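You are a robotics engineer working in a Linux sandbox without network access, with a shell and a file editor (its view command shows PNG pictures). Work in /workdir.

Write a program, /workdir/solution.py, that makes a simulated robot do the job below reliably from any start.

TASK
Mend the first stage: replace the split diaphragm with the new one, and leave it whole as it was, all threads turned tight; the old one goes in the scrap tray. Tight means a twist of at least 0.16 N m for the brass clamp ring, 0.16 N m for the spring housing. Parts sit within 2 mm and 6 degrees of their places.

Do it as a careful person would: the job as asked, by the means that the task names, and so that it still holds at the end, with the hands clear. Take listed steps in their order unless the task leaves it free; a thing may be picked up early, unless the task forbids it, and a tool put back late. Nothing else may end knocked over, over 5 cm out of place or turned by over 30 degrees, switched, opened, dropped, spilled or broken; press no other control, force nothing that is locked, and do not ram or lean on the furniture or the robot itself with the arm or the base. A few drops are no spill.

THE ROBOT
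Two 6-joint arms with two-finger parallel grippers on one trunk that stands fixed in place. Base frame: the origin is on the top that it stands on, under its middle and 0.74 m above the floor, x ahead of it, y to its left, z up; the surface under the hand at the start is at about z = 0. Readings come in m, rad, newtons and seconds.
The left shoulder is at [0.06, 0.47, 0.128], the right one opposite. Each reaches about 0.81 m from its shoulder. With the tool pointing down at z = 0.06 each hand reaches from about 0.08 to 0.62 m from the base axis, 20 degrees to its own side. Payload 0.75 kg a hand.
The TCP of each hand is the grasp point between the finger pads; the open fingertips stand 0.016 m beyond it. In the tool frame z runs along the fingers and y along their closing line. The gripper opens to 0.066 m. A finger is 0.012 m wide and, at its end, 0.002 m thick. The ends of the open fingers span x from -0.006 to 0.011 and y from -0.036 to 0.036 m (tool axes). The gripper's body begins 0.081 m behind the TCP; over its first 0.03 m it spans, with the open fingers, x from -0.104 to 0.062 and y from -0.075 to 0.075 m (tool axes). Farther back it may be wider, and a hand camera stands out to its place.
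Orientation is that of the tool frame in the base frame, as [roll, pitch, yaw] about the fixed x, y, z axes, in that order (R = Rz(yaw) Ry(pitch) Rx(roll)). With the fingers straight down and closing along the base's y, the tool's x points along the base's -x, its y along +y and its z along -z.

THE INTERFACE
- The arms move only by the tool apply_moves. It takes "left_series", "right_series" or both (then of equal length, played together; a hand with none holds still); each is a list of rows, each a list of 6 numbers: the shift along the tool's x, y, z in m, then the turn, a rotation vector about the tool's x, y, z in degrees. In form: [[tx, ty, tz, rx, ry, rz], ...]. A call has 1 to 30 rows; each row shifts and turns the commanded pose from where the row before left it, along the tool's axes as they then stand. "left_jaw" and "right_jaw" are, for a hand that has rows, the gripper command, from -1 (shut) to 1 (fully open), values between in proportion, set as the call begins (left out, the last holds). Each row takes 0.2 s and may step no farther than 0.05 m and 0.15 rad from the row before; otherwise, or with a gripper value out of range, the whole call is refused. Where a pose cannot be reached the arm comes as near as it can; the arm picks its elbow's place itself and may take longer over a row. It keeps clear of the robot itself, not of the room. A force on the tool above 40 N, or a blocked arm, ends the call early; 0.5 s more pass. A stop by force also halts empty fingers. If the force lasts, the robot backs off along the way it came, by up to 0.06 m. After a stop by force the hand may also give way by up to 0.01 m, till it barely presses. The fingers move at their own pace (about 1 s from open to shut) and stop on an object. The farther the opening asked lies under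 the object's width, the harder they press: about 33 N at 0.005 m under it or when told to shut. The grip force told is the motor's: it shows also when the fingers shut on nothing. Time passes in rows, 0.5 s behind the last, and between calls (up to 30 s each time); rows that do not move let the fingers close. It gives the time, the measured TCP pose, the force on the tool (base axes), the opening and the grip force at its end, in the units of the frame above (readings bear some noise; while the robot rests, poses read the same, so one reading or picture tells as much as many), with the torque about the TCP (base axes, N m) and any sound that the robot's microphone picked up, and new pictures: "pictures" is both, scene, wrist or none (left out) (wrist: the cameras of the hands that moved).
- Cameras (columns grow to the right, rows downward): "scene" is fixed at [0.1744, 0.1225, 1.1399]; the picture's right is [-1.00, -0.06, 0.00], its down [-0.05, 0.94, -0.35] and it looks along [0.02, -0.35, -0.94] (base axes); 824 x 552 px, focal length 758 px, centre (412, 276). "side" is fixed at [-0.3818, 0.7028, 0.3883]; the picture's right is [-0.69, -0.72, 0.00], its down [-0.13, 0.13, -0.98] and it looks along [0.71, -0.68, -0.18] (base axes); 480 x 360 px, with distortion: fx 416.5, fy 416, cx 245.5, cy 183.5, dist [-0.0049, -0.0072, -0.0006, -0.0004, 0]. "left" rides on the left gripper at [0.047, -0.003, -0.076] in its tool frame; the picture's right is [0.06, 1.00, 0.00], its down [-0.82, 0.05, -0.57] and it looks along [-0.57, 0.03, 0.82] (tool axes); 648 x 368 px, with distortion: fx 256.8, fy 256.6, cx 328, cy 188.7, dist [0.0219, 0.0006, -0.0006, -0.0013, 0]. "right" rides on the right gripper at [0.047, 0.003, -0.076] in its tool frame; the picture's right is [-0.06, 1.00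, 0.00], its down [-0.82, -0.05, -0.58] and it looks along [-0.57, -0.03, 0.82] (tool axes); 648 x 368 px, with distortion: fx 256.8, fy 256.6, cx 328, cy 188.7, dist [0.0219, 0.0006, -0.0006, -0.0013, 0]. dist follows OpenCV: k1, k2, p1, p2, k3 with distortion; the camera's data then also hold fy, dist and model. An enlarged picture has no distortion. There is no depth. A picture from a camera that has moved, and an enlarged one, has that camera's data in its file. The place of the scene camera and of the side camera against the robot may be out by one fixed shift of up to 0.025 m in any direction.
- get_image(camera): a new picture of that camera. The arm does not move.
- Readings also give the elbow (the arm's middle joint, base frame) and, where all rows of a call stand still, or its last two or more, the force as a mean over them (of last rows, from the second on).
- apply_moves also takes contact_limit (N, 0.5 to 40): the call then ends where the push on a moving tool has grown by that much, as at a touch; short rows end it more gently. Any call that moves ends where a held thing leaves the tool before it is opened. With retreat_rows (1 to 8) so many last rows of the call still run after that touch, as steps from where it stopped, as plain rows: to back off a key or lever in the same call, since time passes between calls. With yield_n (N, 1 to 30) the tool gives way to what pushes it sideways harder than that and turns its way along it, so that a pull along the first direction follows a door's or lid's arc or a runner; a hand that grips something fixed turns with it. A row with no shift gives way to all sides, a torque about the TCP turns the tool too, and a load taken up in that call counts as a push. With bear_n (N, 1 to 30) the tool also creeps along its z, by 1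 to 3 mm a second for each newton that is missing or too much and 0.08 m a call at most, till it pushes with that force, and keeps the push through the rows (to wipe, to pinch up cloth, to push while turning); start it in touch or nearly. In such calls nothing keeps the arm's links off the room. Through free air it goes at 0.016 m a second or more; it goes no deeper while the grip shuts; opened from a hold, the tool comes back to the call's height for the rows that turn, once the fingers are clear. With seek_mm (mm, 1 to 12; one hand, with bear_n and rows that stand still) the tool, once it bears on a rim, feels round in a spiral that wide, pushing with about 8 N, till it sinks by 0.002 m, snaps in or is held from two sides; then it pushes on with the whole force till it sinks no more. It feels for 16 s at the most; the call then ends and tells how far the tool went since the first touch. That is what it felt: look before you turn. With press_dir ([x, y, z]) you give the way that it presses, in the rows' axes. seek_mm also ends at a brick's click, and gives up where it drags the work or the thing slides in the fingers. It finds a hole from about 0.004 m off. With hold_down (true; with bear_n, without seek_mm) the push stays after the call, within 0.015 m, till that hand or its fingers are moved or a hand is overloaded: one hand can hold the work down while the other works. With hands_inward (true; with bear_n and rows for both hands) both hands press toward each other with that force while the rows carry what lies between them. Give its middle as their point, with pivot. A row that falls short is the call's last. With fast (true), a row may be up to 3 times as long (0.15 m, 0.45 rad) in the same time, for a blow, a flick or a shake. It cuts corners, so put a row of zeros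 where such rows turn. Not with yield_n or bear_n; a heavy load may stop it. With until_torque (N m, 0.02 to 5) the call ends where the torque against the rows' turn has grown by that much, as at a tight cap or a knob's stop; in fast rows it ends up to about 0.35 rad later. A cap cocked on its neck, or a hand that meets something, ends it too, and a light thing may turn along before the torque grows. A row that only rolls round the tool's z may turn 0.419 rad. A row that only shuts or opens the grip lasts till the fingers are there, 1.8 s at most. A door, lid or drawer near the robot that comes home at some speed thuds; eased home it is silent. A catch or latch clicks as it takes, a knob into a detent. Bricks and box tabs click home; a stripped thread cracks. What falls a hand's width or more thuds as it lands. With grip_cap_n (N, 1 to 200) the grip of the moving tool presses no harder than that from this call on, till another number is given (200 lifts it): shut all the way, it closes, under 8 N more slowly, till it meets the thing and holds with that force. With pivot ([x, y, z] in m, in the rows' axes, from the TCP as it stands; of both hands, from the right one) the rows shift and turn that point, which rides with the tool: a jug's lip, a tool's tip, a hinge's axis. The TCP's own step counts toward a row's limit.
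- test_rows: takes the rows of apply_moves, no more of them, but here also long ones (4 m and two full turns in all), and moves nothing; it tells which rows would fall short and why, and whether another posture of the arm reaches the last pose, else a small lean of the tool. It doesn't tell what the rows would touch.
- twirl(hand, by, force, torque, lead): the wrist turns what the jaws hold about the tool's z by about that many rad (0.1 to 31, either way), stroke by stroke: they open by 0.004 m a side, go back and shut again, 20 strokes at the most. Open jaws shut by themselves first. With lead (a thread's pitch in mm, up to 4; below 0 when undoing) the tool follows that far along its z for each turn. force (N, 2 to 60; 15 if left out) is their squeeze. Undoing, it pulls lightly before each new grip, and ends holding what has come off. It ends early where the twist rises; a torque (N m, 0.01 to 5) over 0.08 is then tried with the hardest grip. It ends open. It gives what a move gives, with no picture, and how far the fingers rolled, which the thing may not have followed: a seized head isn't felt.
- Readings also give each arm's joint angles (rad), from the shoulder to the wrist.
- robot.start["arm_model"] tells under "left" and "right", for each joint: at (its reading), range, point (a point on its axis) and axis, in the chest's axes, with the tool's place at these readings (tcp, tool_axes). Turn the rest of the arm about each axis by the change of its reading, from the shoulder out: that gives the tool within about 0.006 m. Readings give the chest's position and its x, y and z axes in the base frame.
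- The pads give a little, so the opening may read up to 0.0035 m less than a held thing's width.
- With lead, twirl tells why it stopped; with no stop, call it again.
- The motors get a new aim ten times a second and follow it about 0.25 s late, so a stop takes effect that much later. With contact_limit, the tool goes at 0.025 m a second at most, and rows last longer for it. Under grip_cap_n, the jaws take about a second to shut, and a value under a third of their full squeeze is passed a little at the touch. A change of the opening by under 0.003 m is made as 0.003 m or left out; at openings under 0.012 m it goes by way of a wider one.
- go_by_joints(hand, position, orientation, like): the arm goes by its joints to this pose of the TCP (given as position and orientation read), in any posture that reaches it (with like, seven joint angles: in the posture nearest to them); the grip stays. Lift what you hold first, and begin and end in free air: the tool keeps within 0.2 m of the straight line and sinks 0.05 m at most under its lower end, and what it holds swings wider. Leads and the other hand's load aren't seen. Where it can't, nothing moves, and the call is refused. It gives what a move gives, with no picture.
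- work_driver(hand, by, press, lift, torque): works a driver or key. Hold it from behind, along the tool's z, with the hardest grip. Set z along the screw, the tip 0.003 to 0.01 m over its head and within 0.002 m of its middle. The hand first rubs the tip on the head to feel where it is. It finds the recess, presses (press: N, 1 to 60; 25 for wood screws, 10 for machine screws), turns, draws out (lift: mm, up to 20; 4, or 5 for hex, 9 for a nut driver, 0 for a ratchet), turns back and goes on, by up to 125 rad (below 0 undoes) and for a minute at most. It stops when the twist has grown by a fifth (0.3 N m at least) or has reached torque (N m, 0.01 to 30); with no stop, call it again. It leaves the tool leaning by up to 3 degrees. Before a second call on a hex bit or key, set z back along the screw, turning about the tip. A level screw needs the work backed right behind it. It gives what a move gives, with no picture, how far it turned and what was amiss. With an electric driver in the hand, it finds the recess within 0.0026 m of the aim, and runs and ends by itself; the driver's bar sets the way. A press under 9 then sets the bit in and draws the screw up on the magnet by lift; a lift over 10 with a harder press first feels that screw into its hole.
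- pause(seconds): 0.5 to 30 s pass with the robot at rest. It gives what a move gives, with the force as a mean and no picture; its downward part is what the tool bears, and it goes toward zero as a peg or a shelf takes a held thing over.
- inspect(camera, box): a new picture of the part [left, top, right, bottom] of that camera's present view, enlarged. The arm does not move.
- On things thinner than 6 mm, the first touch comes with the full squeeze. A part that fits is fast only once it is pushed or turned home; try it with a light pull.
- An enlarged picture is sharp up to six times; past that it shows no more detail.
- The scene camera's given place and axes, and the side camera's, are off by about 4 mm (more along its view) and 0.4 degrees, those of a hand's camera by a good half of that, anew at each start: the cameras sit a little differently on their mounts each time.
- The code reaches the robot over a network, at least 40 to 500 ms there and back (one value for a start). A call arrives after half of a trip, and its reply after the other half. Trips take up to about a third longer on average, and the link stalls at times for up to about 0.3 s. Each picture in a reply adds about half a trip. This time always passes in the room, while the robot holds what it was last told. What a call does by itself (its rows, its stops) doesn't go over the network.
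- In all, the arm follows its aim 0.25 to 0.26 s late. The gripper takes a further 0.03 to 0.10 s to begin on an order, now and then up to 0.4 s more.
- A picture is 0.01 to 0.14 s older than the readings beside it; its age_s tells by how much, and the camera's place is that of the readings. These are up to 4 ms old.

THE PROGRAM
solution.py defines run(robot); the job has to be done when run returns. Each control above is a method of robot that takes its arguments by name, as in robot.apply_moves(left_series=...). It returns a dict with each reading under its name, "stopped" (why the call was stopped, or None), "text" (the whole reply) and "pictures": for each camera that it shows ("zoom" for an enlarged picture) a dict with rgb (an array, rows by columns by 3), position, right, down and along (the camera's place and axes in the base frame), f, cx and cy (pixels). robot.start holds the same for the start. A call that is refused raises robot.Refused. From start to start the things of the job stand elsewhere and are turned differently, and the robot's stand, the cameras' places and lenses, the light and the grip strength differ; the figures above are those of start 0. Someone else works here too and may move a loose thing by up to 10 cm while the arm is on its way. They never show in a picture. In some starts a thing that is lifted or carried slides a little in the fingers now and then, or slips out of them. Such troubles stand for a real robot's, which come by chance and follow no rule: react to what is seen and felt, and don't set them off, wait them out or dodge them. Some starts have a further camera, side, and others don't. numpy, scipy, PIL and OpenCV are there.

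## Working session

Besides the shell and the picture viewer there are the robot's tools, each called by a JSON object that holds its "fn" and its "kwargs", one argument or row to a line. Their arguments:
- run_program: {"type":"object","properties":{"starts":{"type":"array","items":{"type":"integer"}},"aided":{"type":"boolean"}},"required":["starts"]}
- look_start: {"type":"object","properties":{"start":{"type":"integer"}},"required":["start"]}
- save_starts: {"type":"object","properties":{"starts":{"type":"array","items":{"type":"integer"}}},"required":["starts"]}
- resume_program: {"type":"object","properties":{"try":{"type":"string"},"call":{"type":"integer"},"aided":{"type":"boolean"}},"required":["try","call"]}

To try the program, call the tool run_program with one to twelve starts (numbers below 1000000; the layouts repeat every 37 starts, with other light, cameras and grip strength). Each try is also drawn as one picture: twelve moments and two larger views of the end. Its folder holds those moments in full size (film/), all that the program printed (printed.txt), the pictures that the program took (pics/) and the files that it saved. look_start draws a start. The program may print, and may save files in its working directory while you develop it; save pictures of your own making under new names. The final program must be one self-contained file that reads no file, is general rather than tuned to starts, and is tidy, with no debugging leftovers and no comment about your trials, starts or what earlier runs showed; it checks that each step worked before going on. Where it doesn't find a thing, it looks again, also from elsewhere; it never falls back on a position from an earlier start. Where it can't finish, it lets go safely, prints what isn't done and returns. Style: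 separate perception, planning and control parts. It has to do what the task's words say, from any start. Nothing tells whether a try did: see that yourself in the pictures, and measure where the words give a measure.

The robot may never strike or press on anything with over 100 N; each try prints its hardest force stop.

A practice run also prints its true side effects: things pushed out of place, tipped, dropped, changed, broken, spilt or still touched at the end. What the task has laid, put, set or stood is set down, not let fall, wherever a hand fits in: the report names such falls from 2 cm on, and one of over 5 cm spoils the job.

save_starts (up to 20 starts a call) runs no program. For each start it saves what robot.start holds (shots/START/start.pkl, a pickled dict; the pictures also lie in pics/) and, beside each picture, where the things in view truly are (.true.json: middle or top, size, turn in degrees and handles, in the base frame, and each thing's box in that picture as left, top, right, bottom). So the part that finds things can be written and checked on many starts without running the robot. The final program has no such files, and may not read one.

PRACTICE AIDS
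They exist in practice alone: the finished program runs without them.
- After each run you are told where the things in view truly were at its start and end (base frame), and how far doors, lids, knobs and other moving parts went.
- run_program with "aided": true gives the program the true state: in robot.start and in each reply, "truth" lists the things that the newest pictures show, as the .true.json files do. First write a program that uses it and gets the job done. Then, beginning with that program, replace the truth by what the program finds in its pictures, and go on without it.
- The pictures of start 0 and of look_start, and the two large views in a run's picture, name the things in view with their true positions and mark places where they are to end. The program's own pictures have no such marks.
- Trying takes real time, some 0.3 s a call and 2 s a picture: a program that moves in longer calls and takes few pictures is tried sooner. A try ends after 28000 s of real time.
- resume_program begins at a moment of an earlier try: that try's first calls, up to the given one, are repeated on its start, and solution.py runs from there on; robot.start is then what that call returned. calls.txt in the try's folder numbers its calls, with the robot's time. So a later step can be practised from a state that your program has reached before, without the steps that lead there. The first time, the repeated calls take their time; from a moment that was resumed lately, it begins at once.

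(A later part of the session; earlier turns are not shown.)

```bash
cd /workdir; for s in 164 165 166 167 168 169 170 171 172 173 174 175; do echo "== $s"; grep -E "Trying to|GAVE UP|ALL DONE|Traceback|!!|tight" runs/054_start$s/out.txt | cut -c1-220 | head -40; done
```

```text
== 164
#332 screw.tighten.roll t=525 p=[ 291.7 -310.3   81.2] tilt=[ 0.8 -1.2] j6=1.59 F=[0, 0, 0] Tz=0.29 w=37.8 
#333 screw.tighten.roll t=526 p=[ 291.7 -310.3   81.2] tilt=[ 0.8 -1.1] j6=1.62 F=[-1, 0, -1] Tz=0.36 w=37.8 
#334 screw.tighten.roll t=527 p=[ 291.7 -310.2   81.2] tilt=[ 0.8 -1.1] j6=1.64 F=[-1, 1, 0] Tz=0.39 w=37.8 
#335 screw.tighten.roll t=528 p=[ 291.8 -310.2   81.2] tilt=[ 0.9 -1.1] j6=1.66 F=[-1, -1, 0] Tz=0.35 w=37.8 
#336 screw.tighten.roll t=529 p=[ 291.7 -310.    81.2] tilt=[ 0.9 -1.1] j6=1.69 F=[-2, 0, 0] Tz=0.49 w=37.8 
The clamp ring is tight, at a twist of 0.41 N m.
#464 screw.tighten.roll t=738 p=[ 291.8 -310.5   72. ] tilt=[-0.7 -0. ] j6=2.12 F=[0, 0, 1] Tz=0.32 w=48.3 
#465 screw.tighten.roll t=739 p=[ 291.8 -310.4   72. ] tilt=[-0.6  0.1] j6=2.14 F=[-2, 0, 0] Tz=0.37 w=48.3 
#466 screw.tighten.roll t=740 p=[ 291.8 -310.5   72. ] tilt=[-0.7 -0. ] j6=2.18 F=[-1, -1, 0] Tz=0.3 w=48.3 
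#467 screw.tighten.roll t=741 p=[ 291.8 -310.5   72. ] tilt=[-0.7  0. ] j6=2.20 F=[1, 0, 1] Tz=0.39 w=47.9 
#468 screw.tighten.roll t=742 p=[ 291.8 -310.5   72. ] tilt=[-0.7  0. ] j6=2.23 F=[1, 1, 0] Tz=0.4 w=47.9 
#469 screw.tighten.roll t=743 p=[ 291.9 -310.3   72.1] tilt=[-0.6  0.1] j6=2.25 F=[-1, 0, 0] Tz=0.27 w=47.9 
#470 screw.tighten.roll t=744 p=[ 292.1 -310.2   72. ] tilt=[-0.5  0. ] j6=2.30 F=[2, 1, 3] Tz=0.1 w=47.6 
#473 screw.tighten.roll t=747 p=[ 291.9 -310.6   72. ] tilt=[-0.8 -0. ] j6=2.38 F=[2, -1, 0] Tz=0.45 w=47.6 
The spring housing is tight, at a twist of 0.37 N m.
ALL DONE
== 165
#329 screw.tighten.roll t=503 p=[ 271.6 -312.6   81.5] tilt=[0.2 0.1] j6=1.38 F=[0, -1, 1] Tz=0.25 w=37.8 
#330 screw.tighten.roll t=504 p=[ 271.6 -312.5   81.5] tilt=[0.2 0.1] j6=1.40 F=[-2, -1, 0] Tz=0.35 w=37.8 
#331 screw.tighten.roll t=505 p=[ 271.6 -312.5   81.5] tilt=[0.2 0.2] j6=1.43 F=[-1, 0, 0] Tz=0.34 w=37.8 
#332 screw.tighten.roll t=506 p=[ 271.7 -312.5   81.5] tilt=[0.3 0.2] j6=1.45 F=[-2, -1, 1] Tz=0.38 w=37.8 
#333 screw.tighten.roll t=507 p=[ 271.7 -312.5   81.6] tilt=[0.2 0.2] j6=1.48 F=[-2, -3, 0] Tz=0.3 w=37.8 
#334 screw.tighten.roll t=508 p=[ 271.6 -312.4   81.6] tilt=[0.2 0.2] j6=1.51 F=[-2, -3, 0] Tz=0.34 w=37.8 
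#335 screw.tighten.roll t=509 p=[ 271.6 -312.4   81.5] tilt=[0.2 0.2] j6=1.53 F=[-2, -3, -1] Tz=0.32 w=37.8 
#336 screw.tighten.roll t=510 p=[ 271.7 -312.4   81.5] tilt=[0.1 0.2] j6=1.55 F=[-2, -2, 0] Tz=0.44 w=37.8 
The clamp ring is tight, at a twist of 0.40 N m.
#488 screw.tighten.roll t=749 p=[ 272.2 -312.6   72.4] tilt=[ 0.2 -0.3] j6=2.26 F=[-2, -2, 0] Tz=0.36 w=47.5 
#489 screw.tighten.roll t=750 p=[ 272.2 -312.6   72.3] tilt=[ 0.1 -0.3] j6=2.27 F=[-1, 0, 0] Tz=0.38 w=47.5 
#490 screw.tighten.roll t=751 p=[ 272.3 -312.6   72.3] tilt=[ 0.2 -0.3] j6=2.30 F=[-1, 0, 0] Tz=0.37 w=47.5 
#491 screw.tighten.roll t=752 p=[ 272.3 -312.6   72.3] tilt=[ 0.2 -0.2] j6=2.32 F=[2, 2, 0] Tz=0.36 w=47.5 
#492 screw.tighten.roll t=753 p=[ 272.3 -312.6   72.3] tilt=[ 0.2 -0.3] j6=2.34 F=[0, 0, 0] Tz=0.46 w=47.5 
The spring housing is tight, at a twist of 0.40 N m.
ALL DONE
== 166
#321 screw.tighten.roll t=486 p=[ 288.9 -328.    82.1] tilt=[-0.3  0.5] j6=1.53 F=[-1, 1, -1] Tz=0.35 w=37.8 
#322 screw.tighten.roll t=487 p=[ 288.9 -328.    82.1] tilt=[-0.4  0.5] j6=1.55 F=[-1, 2, 1] Tz=0.36 w=37.8 
#323 screw.tighten.roll t=488 p=[ 288.9 -328.    82.1] tilt=[-0.3  0.5] j6=1.59 F=[2, 0, 1] Tz=0.38 w=37.8 
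#324 screw.tighten.roll t=488 p=[ 288.9 -327.9   82.1] tilt=[-0.3  0.5] j6=1.61 F=[-1, 0, 1] Tz=0.39 w=37.8 
#325 screw.tighten.roll t=489 p=[ 289.  -327.6   81.9] tilt=[-0.3  0.5] j6=1.61 F=[0, 1, 2] Tz=0.65 w=37.8 
The clamp ring is tight, at a twist of 0.56 N m.
#472 screw.tighten.roll t=709 p=[ 289.9 -328.5   73.1] tilt=[-0.4 -0.5] j6=2.01 F=[-2, 0, 0] Tz=0.33 w=48.1 
#473 screw.tighten.roll t=710 p=[ 290.  -328.5   73.1] tilt=[-0.4 -0.5] j6=2.04 F=[2, 0, 0] Tz=0.35 w=48.1 
#474 screw.tighten.roll t=711 p=[ 290.  -328.5   73.1] tilt=[-0.4 -0.5] j6=2.06 F=[-1, 0, 0] Tz=0.4 w=48.1 
The spring housing is tight, at a twist of 0.37 N m.
ALL DONE
== 167
#325 screw.tighten.roll t=432 p=[ 279.4 -322.    82.5] tilt=[-0.1 -0.8] j6=1.45 F=[-1, -1, 0] Tz=0.31 w=38.0 
#326 screw.tighten.roll t=433 p=[ 279.3 -321.9   82.4] tilt=[-0.2 -0.8] j6=1.48 F=[2, 0, 6] Tz=0.27 w=38.0 
#327 screw.tighten.roll t=434 p=[ 279.3 -322.    82.4] tilt=[-0.2 -0.7] j6=1.51 F=[3, 0, 5] Tz=0.32 w=38.0 
#328 screw.tighten.roll t=434 p=[ 279.3 -322.    82.4] tilt=[-0.2 -0.7] j6=1.54 F=[1, 0, 3] Tz=0.3 w=38.0 
#329 screw.tighten.roll t=435 p=[ 279.3 -322.    82.4] tilt=[-0.2 -0.7] j6=1.58 F=[3, 2, 7] Tz=0.32 w=38.0 
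#330 screw.tighten.roll t=436 p=[ 279.3 -322.    82.4] tilt=[-0.2 -0.8] j6=1.60 F=[0, 0, 3] Tz=0.34 w=38.0 
#331 screw.tighten.roll t=437 p=[ 279.3 -322.    82.4] tilt=[-0.2 -0.7] j6=1.61 F=[-2, -1, 1] Tz=0.54 w=38.0 
The clamp ring is tight, at a twist of 0.48 N m.
#473 screw.tighten.roll t=636 p=[ 279.3 -322.2   73. ] tilt=[-0.3 -0.9] j6=1.98 F=[-2, -2, 0] Tz=0.31 w=47.5 
#474 screw.tighten.roll t=636 p=[ 279.3 -322.2   72.9] tilt=[-0.3 -0.9] j6=2.02 F=[2, 1, 4] Tz=0.32 w=47.5 
#475 screw.tighten.roll t=637 p=[ 279.4 -322.2   72.9] tilt=[-0.4 -0.8] j6=2.04 F=[2, 2, 4] Tz=0.38 w=47.5 
#476 screw.tighten.roll t=638 p=[ 279.3 -322.2   72.9] tilt=[-0.4 -0.8] j6=2.06 F=[2, 1, 5] Tz=0.34 w=47.5 
#477 screw.tighten.roll t=639 p=[ 279.3 -322.2   72.9] tilt=[-0.4 -0.8] j6=2.09 F=[2, 1, 6] Tz=0.3 w=47.5 
#478 screw.tighten.roll t=640 p=[ 279.3 -322.3   72.9] tilt=[-0.4 -0.8] j6=2.13 F=[2, 0, 7] Tz=0.32 w=47.5 
#479 screw.tighten.roll t=640 p=[ 279.3 -322.2   72.8] tilt=[-0.3 -0.8] j6=2.15 F=[3, 1, 6] Tz=0.37 w=47.5 
#480 screw.tighten.roll t=641 p=[ 279.3 -322.1   72.8] tilt=[-0.3 -0.8] j6=2.16 F=[3, 0, 5] Tz=0.56 w=47.5 
The spring housing is tight, at a twist of 0.49 N m.
ALL DONE
== 168
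#328 screw.tighten.roll t=450 p=[ 272.2 -331.8   82.2] tilt=[-0.  0.] j6=1.43 F=[-2, -2, 0] Tz=0.25 w=37.7 
#329 screw.tighten.roll t=450 p=[ 272.2 -331.8   82.2] tilt=[-0.1 -0.1] j6=1.46 F=[-2, -3, 0] Tz=0.26 w=37.7 
#330 screw.tighten.roll t=451 p=[ 272.3 -331.6   82.2] tilt=[-0.2 -0.1] j6=1.50 F=[-2, -2, 0] Tz=0.33 w=37.7 
#331 screw.tighten.roll t=452 p=[ 272.3 -331.6   82.2] tilt=[-0.2 -0. ] j6=1.52 F=[-1, -1, 0] Tz=0.36 w=37.7 
#332 screw.tighten.roll t=453 p=[ 272.3 -331.6   82.2] tilt=[-0.2 -0. ] j6=1.55 F=[0, -1, 1] Tz=0.39 w=37.7 
#333 screw.tighten.roll t=454 p=[ 272.3 -331.6   82.2] tilt=[-0.2 -0. ] j6=1.57 F=[-2, 0, 0] Tz=0.38 w=37.7 
#334 screw.tighten.roll t=454 p=[ 272.4 -331.6   82.2] tilt=[-0.1 -0. ] j6=1.59 F=[-2, -1, 0] Tz=0.37 w=37.7 
#335 screw.tighten.roll t=455 p=[ 272.3 -331.5   82.2] tilt=[-0.3 -0.1] j6=1.61 F=[-2, 0, 0] Tz=0.62 w=37.7 
The clamp ring is tight, at a twist of 0.55 N m.
#468 screw.tighten.roll t=649 p=[ 272.9 -332.5   71.9] tilt=[-0.  -0.2] j6=1.96 F=[-2, -3, 0] Tz=0.24 w=48.1 
#469 screw.tighten.roll t=650 p=[ 272.9 -332.5   71.9] tilt=[-0.1 -0.3] j6=1.99 F=[-1, -3, 0] Tz=0.28 w=48.1 
#470 screw.tighten.roll t=651 p=[ 272.8 -332.6   71.9] tilt=[-0.2 -0.3] j6=2.03 F=[-1, -3, 0] Tz=0.28 w=48.1 
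#471 screw.tighten.roll t=652 p=[ 272.8 -332.6   71.9] tilt=[-0.2 -0.3] j6=2.05 F=[-1, 1, 1] Tz=0.36 w=48.1 
#472 screw.tighten.roll t=652 p=[ 272.8 -332.6   71.9] tilt=[-0.2 -0.2] j6=2.07 F=[-1, 0, 0] Tz=0.37 w=48.1 
#473 screw.tighten.roll t=653 p=[ 272.8 -332.5   71.8] tilt=[-0.1 -0.2] j6=2.09 F=[-2, 0, 0] Tz=0.38 w=48.1 
#474 screw.tighten.roll t=654 p=[ 272.9 -332.6   71.8] tilt=[-0.2 -0.2] j6=2.11 F=[-1, 0, 0] Tz=0.3 w=48.1 
#475 screw.tighten.roll t=655 p=[ 272.9 -332.5   71.8] tilt=[-0.3 -0.3] j6=2.13 F=[-2, -2, 0] Tz=0.62 w=48.1 
The spring housing is tight, at a twist of 0.58 N m.
ALL DONE
== 169
#325 screw.tighten.roll t=430 p=[ 292.5 -328.    80.4] tilt=[ 0.7 -0.5] j6=1.65 F=[-2, -1, 0] Tz=0.21 w=37.6 
#326 screw.tighten.roll t=430 p=[ 292.5 -328.1   80.4] tilt=[ 0.6 -0.5] j6=1.69 F=[-1, -1, 0] Tz=0.31 w=37.6 
#327 screw.tighten.roll t=431 p=[ 292.5 -328.1   80.4] tilt=[ 0.6 -0.5] j6=1.72 F=[0, -2, -1] Tz=0.32 w=37.6 
#328 screw.tighten.roll t=432 p=[ 292.6 -328.1   80.5] tilt=[ 0.5 -0.5] j6=1.76 F=[-2, -1, 0] Tz=0.29 w=37.6 
#329 screw.tighten.roll t=432 p=[ 292.7 -328.1   80.5] tilt=[ 0.5 -0.5] j6=1.79 F=[-1, -2, 0] Tz=0.32 w=37.6 
#330 screw.tighten.roll t=433 p=[ 292.6 -328.1   80.5] tilt=[ 0.4 -0.5] j6=1.82 F=[0, -1, 0] Tz=0.44 w=37.6 
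#331 screw.tighten.roll t=434 p=[ 292.5 -327.8   80.5] tilt=[ 0.4 -0.5] j6=1.84 F=[0, -1, 0] Tz=0.46 w=37.6 
The clamp ring is tight, at a twist of 0.36 N m.
Trying to fit the spring housing: it does not hang true enough in the fingers for its thread.
#497 screw.tighten.roll t=655 p=[ 293.2 -327.6   71.9] tilt=[ 0.5 -0.5] j6=2.18 F=[-2, -2, -1] Tz=0.31 w=47.6 
#498 screw.tighten.roll t=656 p=[ 293.2 -327.8   71.9] tilt=[ 0.4 -0.6] j6=2.20 F=[-1, -2, 0] Tz=0.31 w=47.6 
#499 screw.tighten.roll t=657 p=[ 293.2 -327.8   71.8] tilt=[ 0.4 -0.6] j6=2.24 F=[-1, -2, 0] Tz=0.3 w=47.6 
#500 screw.tighten.roll t=657 p=[ 293.2 -327.8   71.9] tilt=[ 0.3 -0.5] j6=2.26 F=[-4, -2, 1] Tz=0.39 w=47.6 
The spring housing is tight, at a twist of 0.35 N m.
ALL DONE
== 170
#321 screw.tighten.roll t=455 p=[ 270.8 -302.4   81.8] tilt=[ 0.  -0.3] j6=1.56 F=[-1, -1, 0] Tz=0.32 w=37.8 
#322 screw.tighten.roll t=456 p=[ 270.8 -302.4   81.8] tilt=[-0.  -0.3] j6=1.59 F=[-1, 0, 0] Tz=0.38 w=37.8 
#323 screw.tighten.roll t=456 p=[ 270.8 -302.4   81.8] tilt=[-0.  -0.3] j6=1.60 F=[0, -1, 0] Tz=0.45 w=37.8 
The clamp ring is tight, at a twist of 0.40 N m.
#450 screw.tighten.roll t=646 p=[ 270.5 -302.3   74.5] tilt=[0.7 0.4] j6=2.01 F=[-2, -2, 0] Tz=0.27 w=48.2 
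#451 screw.tighten.roll t=647 p=[ 270.6 -302.4   74.5] tilt=[0.6 0.4] j6=2.04 F=[1, -2, 0] Tz=0.38 w=48.2 
#452 screw.tighten.roll t=648 p=[ 270.6 -302.3   74.5] tilt=[0.6 0.4] j6=2.06 F=[-1, -1, 1] Tz=0.37 w=48.2 
#453 screw.tighten.roll t=649 p=[ 270.6 -302.3   74.4] tilt=[0.6 0.4] j6=2.08 F=[-2, -1, 0] Tz=0.38 w=48.2 
#454 screw.tighten.roll t=649 p=[ 270.7 -302.3   74.4] tilt=[0.6 0.4] j6=2.10 F=[-3, -2, 0] Tz=0.37 w=48.2 
#455 screw.tighten.roll t=650 p=[ 270.6 -302.3   74.5] tilt=[0.6 0.4] j6=2.12 F=[-2, -1, 0] Tz=0.38 w=48.2 
#456 screw.tighten.roll t=651 p=[ 270.6 -302.3   74.5] tilt=[0.6 0.4] j6=2.13 F=[-1, -1, 0] Tz=0.55 w=48.4 
The spring housing is tight, at a twist of 0.52 N m.
ALL DONE
== 171
#331 screw.tighten.roll t=441 p=[ 287.6 -303.8   81.8] tilt=[0.1 0.1] j6=1.45 F=[1, 0, 0] Tz=0.26 w=37.8 
#332 screw.tighten.roll t=441 p=[ 287.6 -303.8   81.8] tilt=[0.1 0.1] j6=1.48 F=[-2, -2, 0] Tz=0.31 w=37.8 
#333 screw.tighten.roll t=442 p=[ 287.6 -303.8   81.8] tilt=[0.1 0.1] j6=1.51 F=[-2, -2, 0] Tz=0.3 w=37.8 
#334 screw.tighten.roll t=443 p=[ 287.6 -303.8   81.8] tilt=[0.1 0.1] j6=1.54 F=[0, 0, 2] Tz=0.3 w=37.8 
#335 screw.tighten.roll t=444 p=[ 287.7 -303.7   81.8] tilt=[0.1 0.1] j6=1.57 F=[-1, 0, 0] Tz=0.31 w=37.8 
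#336 screw.tighten.roll t=444 p=[ 287.7 -303.7   81.8] tilt=[0.1 0.1] j6=1.60 F=[0, 0, 0] Tz=0.32 w=37.8 
#337 screw.tighten.roll t=445 p=[ 287.8 -304.    81.8] tilt=[0. 0.] j6=1.62 F=[-1, -1, 0] Tz=0.44 w=37.8 
The clamp ring is tight, at a twist of 0.39 N m.
#468 screw.tighten.roll t=628 p=[ 287.2 -304.5   73. ] tilt=[-0.4 -0.2] j6=1.94 F=[-1, -1, 0] Tz=0.3 w=48.3 
#469 screw.tighten.roll t=629 p=[ 287.3 -304.5   73. ] tilt=[-0.4 -0.2] j6=1.97 F=[2, 0, 0] Tz=0.33 w=48.3 
#470 screw.tighten.roll t=629 p=[ 287.2 -304.5   73. ] tilt=[-0.5 -0.1] j6=2.00 F=[0, -2, 0] Tz=0.31 w=48.3 
#471 screw.tighten.roll t=630 p=[ 287.2 -304.5   73. ] tilt=[-0.5 -0.1] j6=2.04 F=[0, -2, 1] Tz=0.31 w=48.3 
#472 screw.tighten.roll t=631 p=[ 287.3 -304.5   73. ] tilt=[-0.5 -0.1] j6=2.06 F=[-2, -2, 0] Tz=0.36 w=48.3 
#473 screw.tighten.roll t=632 p=[ 287.2 -304.5   73. ] tilt=[-0.5 -0.1] j6=2.09 F=[-3, -4, 0] Tz=0.47 w=48.3 
The spring housing is tight, at a twist of 0.39 N m.
ALL DONE
== 172
#337 screw.tighten.roll t=482 p=[ 264.1 -287.5   81.8] tilt=[-0.3 -0.2] j6=1.50 F=[-1, -3, -1] Tz=0.28 w=37.7 
#338 screw.tighten.roll t=483 p=[ 264.1 -287.5   81.8] tilt=[-0.2 -0.3] j6=1.52 F=[-1, -1, 1] Tz=0.36 w=37.7 
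#339 screw.tighten.roll t=483 p=[ 264.2 -287.4   81.9] tilt=[-0.2 -0.2] j6=1.54 F=[1, 2, 1] Tz=0.31 w=37.7 
#340 screw.tighten.roll t=484 p=[ 264.2 -287.4   81.8] tilt=[-0.2 -0.2] j6=1.58 F=[-1, -1, 1] Tz=0.36 w=37.7 
#341 screw.tighten.roll t=485 p=[ 264.2 -287.4   81.8] tilt=[-0.2 -0.2] j6=1.59 F=[-1, 0, 1] Tz=0.35 w=37.7 
#342 screw.tighten.roll t=486 p=[ 264.1 -287.4   81.8] tilt=[-0.2 -0.2] j6=1.62 F=[0, -1, 0] Tz=0.41 w=37.7 
The clamp ring is tight, at a twist of 0.37 N m.
Trying to fit the spring housing: the arm stopped: out of reach.
#504 screw.tighten.roll t=718 p=[ 264.5 -287.8   72.5] tilt=[-0.  -0.5] j6=2.03 F=[-1, 0, 0] Tz=0.26 w=47.5 
#505 screw.tighten.roll t=718 p=[ 264.6 -287.8   72.5] tilt=[-0.1 -0.5] j6=2.05 F=[2, 3, 1] Tz=0.29 w=47.5 
#506 screw.tighten.roll t=719 p=[ 264.6 -287.7   72.5] tilt=[-0.  -0.5] j6=2.08 F=[0, 1, 0] Tz=0.33 w=47.5 
#507 screw.tighten.roll t=720 p=[ 264.6 -287.7   72.5] tilt=[-0.  -0.5] j6=2.10 F=[2, 2, 0] Tz=0.32 w=47.5 
#508 screw.tighten.roll t=721 p=[ 264.6 -287.7   72.5] tilt=[-0.  -0.5] j6=2.12 F=[1, 2, 0] Tz=0.37 w=47.5 
The spring housing is tight, at a twist of 0.37 N m.
ALL DONE
== 173
#320 screw.tighten.roll t=476 p=[ 285.5 -327.9   80.9] tilt=[-0.6 -0.6] j6=1.50 F=[3, 0, 4] Tz=0.31 w=37.8 
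#321 screw.tighten.roll t=477 p=[ 285.5 -327.9   80.9] tilt=[-0.6 -0.7] j6=1.53 F=[2, 1, 5] Tz=0.29 w=37.8 
#322 screw.tighten.roll t=478 p=[ 285.4 -327.9   80.9] tilt=[-0.6 -0.6] j6=1.56 F=[2, 1, 1] Tz=0.31 w=37.8 
#323 screw.tighten.roll t=479 p=[ 285.4 -327.9   80.9] tilt=[-0.6 -0.6] j6=1.60 F=[3, 2, 1] Tz=0.36 w=37.8 
#324 screw.tighten.roll t=480 p=[ 285.3 -327.7   80.9] tilt=[-0.6 -0.6] j6=1.61 F=[3, 2, 1] Tz=0.47 w=37.8 
The clamp ring is tight, at a twist of 0.39 N m.
Trying to fit the spring housing: the holder was not where it had been.
Trying to fit the spring housing: the holder was not where it had been.
Trying to fit the spring housing: the holder was not where it had been.
Trying to fit the spring housing: the holder was not where it had been.
Trying to fit the spring housing: the holder was not where it had been.
Trying to fit the spring housing: the holder was not where it had been.
GAVE UP fit the spring housing
== 174
#331 screw.tighten.roll t=507 p=[ 273.3 -303.7   81.8] tilt=[ 0.5 -1.4] j6=1.63 F=[2, 0, 1] Tz=0.3 w=37.7 
#332 screw.tighten.roll t=508 p=[ 273.1 -303.3   81.8] tilt=[ 0.5 -1.4] j6=1.66 F=[0, 0, 0] Tz=0.46 w=37.7 
The clamp ring is tight, at a twist of 0.38 N m.
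#457 screw.tighten.roll t=713 p=[ 274.1 -304.    72.5] tilt=[ 0.5 -1.5] j6=2.12 F=[2, 1, 2] Tz=0.31 w=48.5 
#458 screw.tighten.roll t=714 p=[ 274.1 -304.    72.5] tilt=[ 0.5 -1.4] j6=2.15 F=[2, 1, 0] Tz=0.32 w=48.5 
#459 screw.tighten.roll t=715 p=[ 274.  -304.    72.5] tilt=[ 0.5 -1.5] j6=2.16 F=[1, 1, 1] Tz=0.52 w=48.5 
The spring housing is tight, at a twist of 0.48 N m.
ALL DONE
== 175
Trying to take off the spring housing: it slipped out of the fingers.
Trying to take off the spring housing: it is nowhere to be found within reach.
Trying to take off the spring housing: it is nowhere to be found within reach.
Trying to take off the spring housing: it is nowhere to be found within reach.
Trying to take off the spring housing: it is nowhere to be found within reach.
Trying to take off the spring housing: it is nowhere to be found within reach.
GAVE UP take off the spring housing
```

View /workdir/runs/054_start175/film.png

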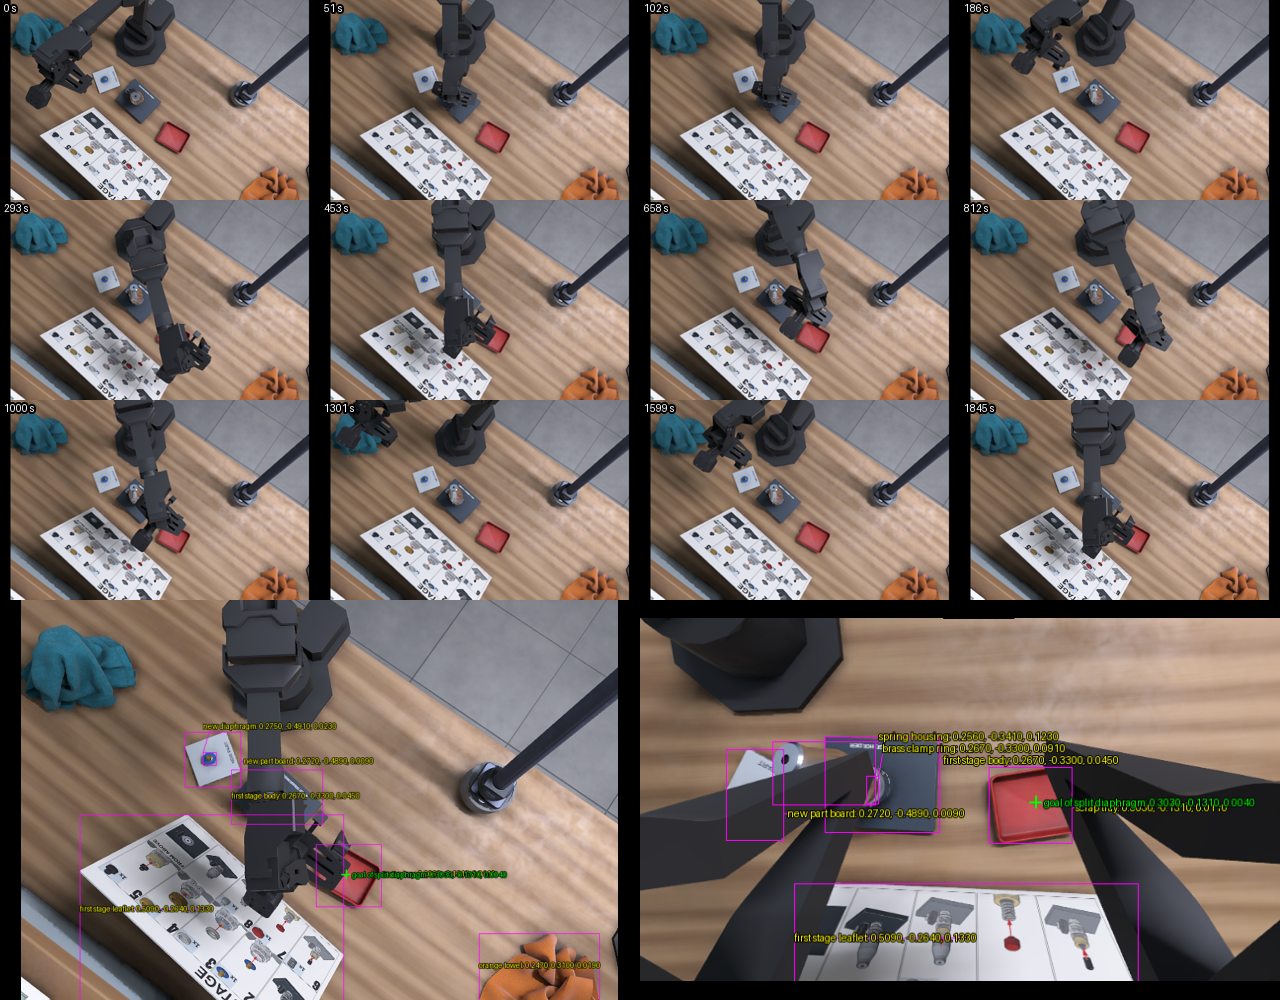

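```bash
cd /workdir && n=$(grep -n "Trying to" runs/054_start175/out.txt | head -1 | cut -d: -f1); sed -n "$((n-14)),$((n+24))p" runs/054_start175/out.txt | cut -c1-260
```

```text
#49 grip.approach.step t=83 tips=[ 265.7 -329.4   91.4] tilt=[-0.2  0.3] j6=2.88 F=[4, 4, 2] Tz=-0.02 w=60.5 
#50 regrip.grip.relax t=84 tips=[ 265.8 -329.4   91.3] tilt=[-0.1  0.3] j6=2.88 F=[3, 1, 0] Tz=0.0 w=48.0 
#51 pick.unscrew.roll t=88 p=[ 266.9 -329.2   79.1] tilt=[-0.2  0.3] j6=-2.87 F=[2, 3, -2] Tz=0.03 w=47.8 
#52 unscrew.comes_off.lift t=90 p=[ 265.9 -329.3   81.3] tilt=[-0.3  0.5] j6=-2.88 F=[1, 1, -8] Tz=-0.01 w=47.8 
#53 unscrew.comes_off.lift t=91 p=[ 266.4 -329.2   78.9] tilt=[-0.3  0.4] j6=-2.88 F=[0, 0, 9] Tz=0.01 w=47.8 
#54 unscrew.regrip.relax t=92 p=[ 266.4 -329.2   78.8] tilt=[-0.3  0.4] j6=-2.88 F=[1, 2, 1] Tz=0.01 w=59.8 
#55 unscrew.regrip.roll t=96 tips=[ 265.4 -329.3   92.4] tilt=[-0.2  0.2] j6=2.87 F=[1, 0, -2] Tz=-0.02 w=59.8 
  #56 fit unscrew.regrip.sight spring housi d=[0.  0.3 0.5] at [ 266.4 -328.9   78.9] tilt=[-0.   0.1] share=0.83 | spring [267, -330, 78] y-53 t0 ; first [267, -330, 0] y-97 t0
#57 regrip.grip.relax t=98 tips=[ 265.5 -329.4   92.4] tilt=[-0.2  0.2] j6=2.88 F=[0, 0, 0] Tz=-0.02 w=48.2 
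#58 pick.unscrew.roll t=102 p=[ 266.1 -329.    79.8] tilt=[-0.3  0.3] j6=-2.87 F=[0, 0, 0] Tz=-0.07 w=48.2 
#59 unscrew.comes_off.lift t=104 p=[ 265.7 -329.3   82.5] tilt=[-0.4  0.4] j6=-2.88 F=[1, 1, -8] Tz=-0.01 w=48.2 
#60 fetch.pick.lift t=105 p=[ 265.1 -329.7   93.7] tilt=[-0.5  0.6] j6=-2.88 F=[2, 1, -10] Tz=0.0 w=48.2 
#61 fetch.pick.travel t=108 p=[ 265.  -328.2  154.7] tilt=[ 0.4 -0.1] j6=-2.89 F=[-1, -1, -2] Tz=-0.01 w=0.0 stopped in row 6 (right hand): the held thing left the tool; the commanded pose is now the measured one
#62 fetch.pick.travel t=109 p=[ 265.  -328.2  154.7] tilt=[ 0.4 -0.1] j6=-2.89 F=[-1, 0, -1] Tz=0.02 w=0.0 
Trying to take off the spring housing: it slipped out of the fingers.
== mark 62 trouble stage 1
#63 recover.recover.relax t=110 tips=[ 263.4 -327.3  168.1] tilt=[0.7 0.1] j6=-2.89 F=[2, 1, 1] Tz=-0.01 w=14.1 
#64 recover.rise.relax t=111 tips=[ 262.4 -326.1  168.4] tilt=[1.1 0.3] j6=-2.89 F=[-1, -1, -2] Tz=0.02 w=14.1 
#65 recover.rise.lift t=112 tips=[ 261.6 -326.6  184. ] tilt=[1.1 0.4] j6=-2.89 F=[2, 1, -7] Tz=-0.03 w=14.1 
#66 hover.go_over.travel t=116 tips=[ 267.9 -327.1  163.1] tilt=[ 0.1 -0.1] j6=-0.00 F=[0, 0, 4] Tz=0.04 w=65.9 
  #67 holder [ 266.3 -328.9] 1.457 n=72
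  #68 fit locate.sight_on_body.sight spring housi d=[-6.   3.3 -0.5] at [ 260.3 -325.6   77.9] tilt=[-0.1  0.1] share=0.15 | spring [256, -341, 77] y-79 t25 ; first [267, -330, 0] y-97 t0
  #69 fit locate.sight_on_body.sight spring housi d=[-3.5  0.   1.3] at [ 262.8 -328.9   84.7] tilt=[-2.4  2.1] share=0.12 | spring [256, -341, 77] y-79 t25 ; first [267, -330, 0] y-97 t0
#70 look_round.go_over.travel t=120 tips=[ 270.5 -129.3  244. ] tilt=[-0.4 -0.5] j6=1.02 F=[-6, -10, -7] Tz=0.02 w=65.9 
  #71 outline [[0.304, -0.131, 4.8]] | scrap [303, -131, 0] y-84 t0 ; first [267, -330, 0] y-97 t0 ; spring [256, -341, 77] y-79 t25
#72 look_round.go_over.travel t=124 tips=[ 267.3 -329.1  244.5] tilt=[0.3 6.1] j6=0.55 F=[7, 5, 4] Tz=0.0 w=65.9 
  #73 standing [[232.0, -451.0, 0.0], [270.0, -459.0, 0.0], [308.0, -219.0, 0.0]]
  #73 outline [[0.257, -0.455, 1.2], [0.233, -0.29, 4.5], [0.29, -0.467, 2.16]] | scrap [303, -131, 0] y-84 t0 ; first [267, -330, 0] y-97 t0 ; spring [256, -341, 77] y-79 t25
  #74 fit search.sight_lying_housing.fit_best spring housi d=[ 2.1 -0.2 -0. ] at [ 229.2 -317.8   16.5] tilt=[101.5 -12.8] share=0.50 | spring [256, -341, 77] y-79 t25 ; first [267, -330, 0] y-97 t0
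  #74 fit search.sight_lying_housing.fit_best spring housi d=[ 7.2 -0.8 -0.1] at [ 236.2 -318.8   16.4] tilt=[101.9 -11.4] share=0.64 | spring [256, -341, 77] y-79 t25 ; first [267, -330, 0] y-97 t0
  #74 fit search.sight_lying_housing.fit_best spring housi d=[ 0.4  2.7 -0.2] at [ 225.5 -314.4   16.3] tilt=[101.6 -24.1] share=0.15 | spring [256, -341, 77] y-79 t25 ; first [267, -330, 0] y-97 t0
  #74 fit search.sight_lying_housing.fit_best spring housi d=[ 5.  -0.6 -0. ] at [ 236.  -318.8   16.5] tilt=[101.7 -11.4] share=0.68 | spring [256, -341, 77] y-79 t25 ; first [267, -330, 0] y-97 t0
  #75 fit locate.search.sight spring housi d=[-0.8  0.4 -0.1] at [ 231.5 -450.5   -0.1] tilt=[ 0.1 -0.1] share=0.15 | spring [256, -341, 77] y-79 t25 ; first [267, -330, 0] y-97 t0
  #76 fit locate.search.sight spring housi d=[-1.9 -5.4  0.2] at [ 268.4 -464.3    0.2] tilt=[-0.   0.1] share=0.31 | spring [256, -341, 77] y-79 t25 ; first [267, -330, 0] y-97 t0
  #77 fit locate.search.sight spring housi d=[5.7 5.5 0. ] at [ 314.  -213.4    0. ] tilt=[0. 0.] share=0.00 | spring [256, -341, 77] y-79 t25 ; first [267, -330, 0] y-97 t0
#78 look_round.go_over.travel t=130 tips=[ 263.  -329.   245.4] tilt=[-0.1 27.5] j6=0.48 F=[-8, -3, -6] Tz=-0.05 w=65.9 
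  #79 standing [[240.0, -361.0, 18.0], [252.0, -401.0, 18.0], [252.0, -435.0, 0.0]]
  #79 outline [[0.234, -0.287, 4.38], [0.24, -0.365, 0.6]] | scrap [303, -131, 0] y-84 t0 ; first [267, -330, 0] y-97 t0 ; spring [256, -341, 77] y-79 t25
  #80 fit search.sight_lying_housing.fit_best spring housi d=[-10.4   2.4   0.2] at [ 214.4 -311.3   16.7] tilt=[101.5 -29.9] share=0.17 | spring [256, -341, 77] y-79 t25 ; first [267, -330, 0] y-97 t0
```

```bash
cd /workdir && n=$(grep -n "Trying to" runs/054_start173/out.txt | head -1 | cut -d: -f1); sed -n "$((n-18)),$((n+14))p" runs/054_start173/out.txt | cut -c1-260; grep " holder " runs/054_start173/out.txt | cut -c1-100 | tr '\n' ';'
```

```text
  #391 holder [ 285.8 -327.7] 4.872 n=49
  #392 fit seated.sight_on_body.sight spring with  d=[ 0.3  1.  -0.3] at [ 286.1 -326.6  101.7] tilt=[-0.5  0.3] share=0.84 | main [280, -325, 102] y-83 t0 ; red [280, -325, 124] y-83 t0 ; first [280, -326, 0] y-81 t0
== mark 392 stage stage 12
#394 hover.go_over.travel t=563 tips=[ 290.6 -323.7  161.3] tilt=[-0.1  0. ] j6=-0.04 F=[-5, -4, -4] Tz=0.03 w=65.5 
#395 hover.go_over.travel t=567 tips=[203.  -75.5  80.8] tilt=[-0.6  0.1] j6=-0.01 F=[1, 1, 3] Tz=-0.01 w=65.5 
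  #396 fit pick.locate.sight spring housi d=[-0.4  0.6 -0.1] at [210.6 -71.1   1.1] tilt=[ 0.1 -0.1] share=0.87 | spring [204, -70, 0] y-161 t0 ; first [280, -326, 0] y-81 t0
#397 pick.grip.travel t=569 tips=[213.2 -69.4  22.2] tilt=[-0.1 -0.1] j6=-0.03 F=[0, 1, 5] Tz=-0.01 w=61.6 
#398 grip.approach.step t=570 tips=[210.9 -70.1  20.3] tilt=[-0.2 -0.1] j6=-0.02 F=[1, 2, 4] Tz=0.0 w=61.6 
#399 grip.approach.step t=571 tips=[210.6 -71.   17.4] tilt=[-0.2 -0.1] j6=-0.02 F=[1, 1, 3] Tz=0.06 w=61.6 
#400 grip.approach.step t=572 tips=[210.6 -70.6  14.7] tilt=[-0.1 -0.1] j6=-0.02 F=[0, 0, 4] Tz=0.05 w=61.6 
#401 pick.grip.relax t=574 tips=[210.4 -70.9  14.7] tilt=[-0.3 -0. ] j6=-0.02 F=[-1, -5, 0] Tz=0.03 w=47.9 
#402 fetch.pick.lift t=575 p=[209.7 -72.    9.9] tilt=[-0.8  0.1] j6=-0.02 F=[1, 0, -7] Tz=0.02 w=47.9 
#403 lower_in.go_over.travel t=577 p=[208.4 -71.6 158.6] tilt=[ 0.2 -0.2] j6=-0.03 F=[1, 2, -6] Tz=0.01 w=47.9 
#404 lower_in.go_over.travel t=580 p=[ 290.  -327.9  165. ] tilt=[ 1.  -0.3] j6=-0.05 F=[7, 4, 1] Tz=-0.04 w=47.6 
  #405 holder [ 286.1 -327.6] 4.871 n=23
#406 look_round.go_over.travel t=583 p=[ 269.2 -327.6  232.1] tilt=[0.  2.3] j6=0.55 F=[1, 0, -6] Tz=0.01 w=47.6 
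  #407 outline [[0.272, -0.329, 4.74]] | scrap [301, -141, 0] y-74 t0 ; first [280, -326, 0] y-81 t0 ; spring [264, -326, 231] y135 t2
  #407 holder [ 116.7 -333.9] 4.829 n=0
Trying to fit the spring housing: the holder was not where it had been.
== mark 407 trouble stage 12
#408 recover.rise.relax t=584 p=[ 269.4 -327.6  232.5] tilt=[0.1 2.3] j6=0.55 F=[2, 2, 2] Tz=0.04 w=47.6 
#409 recover.rise.lift t=585 p=[ 269.3 -327.6  232.3] tilt=[-0.   2.3] j6=0.55 F=[2, 1, 2] Tz=0.02 w=47.6 
#410 lower_in.go_over.travel t=588 p=[ 118.8 -340.4  157.6] tilt=[ 0.3 -0.6] j6=-0.05 F=[4, 4, 2] Tz=0.02 w=47.6 
  #411 holder [ 111.8 -308.7] 3.852 n=2
#412 look_round.go_over.travel t=593 p=[ 259.2 -326.1  228.6] tilt=[-1.6 31.3] j6=0.47 F=[-8, -2, -6] Tz=-0.03 w=47.6 
  #413 outline [[0.121, -0.482, 4.68], [0.253, -0.353, 6.06]] | scrap [301, -141, 0] y-74 t0 ; first [280, -326, 0] y-81 t0 ; spring [271, -324, 211] y130 t31
  #413 holder [ 116.8 -510.4] 5.591 n=1
Trying to fit the spring housing: the holder was not where it had been.
== mark 413 trouble stage 12
#414 recover.rise.relax t=594 p=[ 259.  -325.9  228.8] tilt=[-1.5 31.3] j6=0.47 F=[-2, -2, -4] Tz=-0.01 w=47.6 
#415 recover.rise.lift t=595 p=[ 259.1 -325.8  228.9] tilt=[-1.5 31.3] j6=0.47 F=[-1, -2, -4] Tz=0.01 w=47.6 
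#416 lower_in.go_over.travel t=598 p=[ 124.  -511.4  156.4] tilt=[ 0.4 -1.6] j6=-0.05 F=[2, -1, 3] Tz=-0.05 w=47.6 
  #417 holder [ 116.3 -499.8] 5.170 n=2
  #21 holder [ 287.8 -328.1] 4.850 n=48;  #67 holder [ 287.5 -328.1] 4.851 n=51;  #90 holder [ 287.4 -328.1] 4.852 n=56;  #113 holder [ 287.3 -328.1] 4.851 n=49;  #158 holder [ 285.4 -328. ] 4.874 n=62;  #182 holder [ 285.7 -327.9] 4.875 n=61;  #222 holder [ 285.7 -327.6] 4.873 n=34;  #239 holder [ 285.6 -327.7] 4.874 n=60;  #253 holder [ 285.5 -327.7] 4.874 n=39;  #267 holder [ 285.8 -327.6] 4.875 n=62;  #281 holder [ 285.4 -327.8] 4.874 n=40;  #329 holder [ 285.6 -327.9] 4.872 n=55;  #342 holder [ 285.8 -327.7] 4.872 n=39;  #359 holder [ 285.6 -327.8] 4.873 n=53;  #373 holder [ 285.4 -327.6] 4.873 n=36;  #391 holder [ 285.8 -327.7] 4.872 n=49;  #405 holder [ 286.1 -327.6] 4.871 n=23;  #407 holder [ 116.7 -333.9] 4.829 n=0;Trying to fit the spring housing: the holder was not where it had been.;  #411 holder [ 111.8 -308.7] 3.852 n=2;  #413 holder [ 116.8 -510.4] 5.591 n=1;Trying to fit the spring housing: the holder was not where it had been.;  #417 holder [ 116.3 -499.8] 5.170 n=2;  #427 holder [ 113.4 -489.4] 2.182 n=1;Trying to fit the spring housing: the holder was not where it had been.;  #431 holder [ 112.3 -480.7] 2.082 n=3;  #435 holder [ 226.9 -339.9] 4.912 n=4;Trying to fit the spring housing: the holder was not where it had been.;  #439 holder [ 231.7 -336.1] 4.867 n=7;  #443 holder [ 120.2 -495.1] 1.566 n=13;Trying to fit the spring housing: the holder was not where it had been.;  #447 holder [ 123.3 -499. ] 1.566 n=10;  #457 holder [ 118.3 -459.3] 1.542 n=1;Trying to fit the spring housing: the holder was not where it had been.;
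```

```bash
cd /workdir && n=$(grep -n "Trying to" runs/054_start172/out.txt | head -1 | cut -d: -f1); sed -n "$((n-8)),$((n+10))p" runs/054_start172/out.txt | cut -c1-330
```

```text
#432 put_on.let_go.lift t=591 tips=[ 265.3 -285.5  152.5] tilt=[-0.7  0.5] j6=0.01 F=[0, 0, -6] Tz=0.0 w=32.5 
#433 put_on.let_go.set_jaws t=592 tips=[ 265.7 -285.2  154.3] tilt=[-0.7  0.5] j6=0.01 F=[0, 0, -4] Tz=0.04 w=65.9 
  #434 holder [ 264.  -288.4] 4.982 n=79
  #435 fit seated.sight_on_body.sight spring with  d=[-0.4  0.7 -0.3] at [ 263.6 -287.7  101.7] tilt=[-0.7  0.3] share=0.73 | main [266, -302, 101] y-80 t0 ; red [266, -302, 124] y-80 t0 ; first [266, -303, 0] y-76 t0
== mark 435 stage stage 12
#437 hover.go_over.travel t=594 tips=[ 265.5 -285.2  163.4] tilt=[0.2 0.3] j6=0.01 F=[0, 0, -6] Tz=0.01 w=65.9 
#438 hover.go_over.travel t=597 tips=[183.2  38.9 144.4] tilt=[-0.2 -0.6] j6=0.02 F=[3, 10, 4] Tz=-0.01 w=65.9 right hand out of reach, approached as far as the arm can: row 14 (row 14: the arm would meet the robot's body; short by 0.02 m and 0.017 rad)
#439 hover.go_over.travel t=598 tips=[183.1  38.9 144.2] tilt=[-0.2 -0.6] j6=0.02 F=[3, 10, 4] Tz=-0.04 w=65.9 
Trying to fit the spring housing: the arm stopped: out of reach.
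== mark 439 trouble stage 12
#440 recover.recover.relax t=599 tips=[183.1  38.8 144. ] tilt=[-0.2 -0.6] j6=0.02 F=[3, 10, 4] Tz=-0.03 w=65.9 
#441 recover.rise.relax t=600 tips=[183.   38.8 143.9] tilt=[-0.2 -0.6] j6=0.02 F=[2, 8, 4] Tz=0.01 w=65.9 
#442 recover.rise.lift t=601 tips=[182.5  37.  170.3] tilt=[-0.4 -0.5] j6=0.02 F=[-3, -18, -7] Tz=0.02 w=65.9 
#444 hover.go_over.travel t=603 tips=[191.9  41.5  78.7] tilt=[0.1 0. ] j6=0.00 F=[1, 4, 4] Tz=-0.07 w=65.9 
  #445 fit pick.locate.sight spring housi d=[-0.7 -0.9  0.5] at [191.5  38.3  -2.6] tilt=[ 0. -0.] share=0.96 | spring [207, 26, 0] y-165 t0 ; first [266, -303, 0] y-76 t0
#446 pick.grip.travel t=605 tips=[192.8  39.7  20.2] tilt=[ 0.2 -0.3] j6=0.00 F=[0, 3, 4] Tz=-0.05 w=62.0 
#447 grip.approach.step t=606 tips=[190.7  39.   14.5] tilt=[-0.3 -0.1] j6=0.00 F=[-2, -9, 0] Tz=0.03 w=62.0 
#448 grip.approach.step t=607 tips=[190.8  38.5   9.9] tilt=[-0.7 -0. ] j6=0.00 F=[-3, -13, 1] Tz=-0.02 w=62.0 
#449 grip.approach.step t=608 tips=[192.6  38.5  10.4] tilt=[-0.7 -0. ] j6=0.00 F=[-3, -10, 1] Tz=-0.04 w=62.0 
```

```bash
cd /workdir && ls runs/054_start175 | head -30 | tr '\n' ' '; cat mont.py
```

```text
c002_right.png c003_zoom.png c005_zoom.png c007_zoom.png c009_zoom.png c011_zoom.png c014_right.png c021_zoom.png c022_zoom.png c031_zoom.png c037_zoom.png c042_zoom.png c047_zoom.png c056_zoom.png c067_zoom.png c068_zoom.png c069_zoom.png c071_right.png c073_zoom.png c074_zoom.png c075_zoom.png c076_zoom.png c077_zoom.png c079_zoom.png c080_zoom.png c081_zoom.png c082_zoom.png c083_zoom.png c084_zoom.png c086_zoom.png import sys, cv2, numpy as np
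def montage(files, out, cols=4, w=480, labels=None):
    ims=[]
    for i,f in enumerate(files):
        im=cv2.imread(f) if isinstance(f,str) else f
        if im is None: im=np.zeros((300,480,3),np.uint8)
        h=int(im.shape[0]*w/im.shape[1]); im=cv2.resize(im,(w,h),interpolation=cv2.INTER_AREA)
        lab = labels[i] if labels else (f.split('/')[-1][:-4] if isinstance(f,str) else str(i))
        cv2.putText(im,str(lab),(3,14),0,0.45,(0,255,255),1)
        ims.append(im)
    H=max(i.shape[0] for i in ims)
    rows=(len(ims)+cols-1)//cols
    M=np.zeros((rows*H,cols*w,3),np.uint8)
    for i,im in enumerate(ims):
        M[(i//cols)*H:(i//cols)*H+im.shape[0],(i%cols)*w:(i%cols+1)*w]=im
    cv2.imwrite(out,M)
if __name__=='__main__':
    montage(sys.argv[4:],sys.argv[1],int(sys.argv[2]),int(sys.argv[3]))
```

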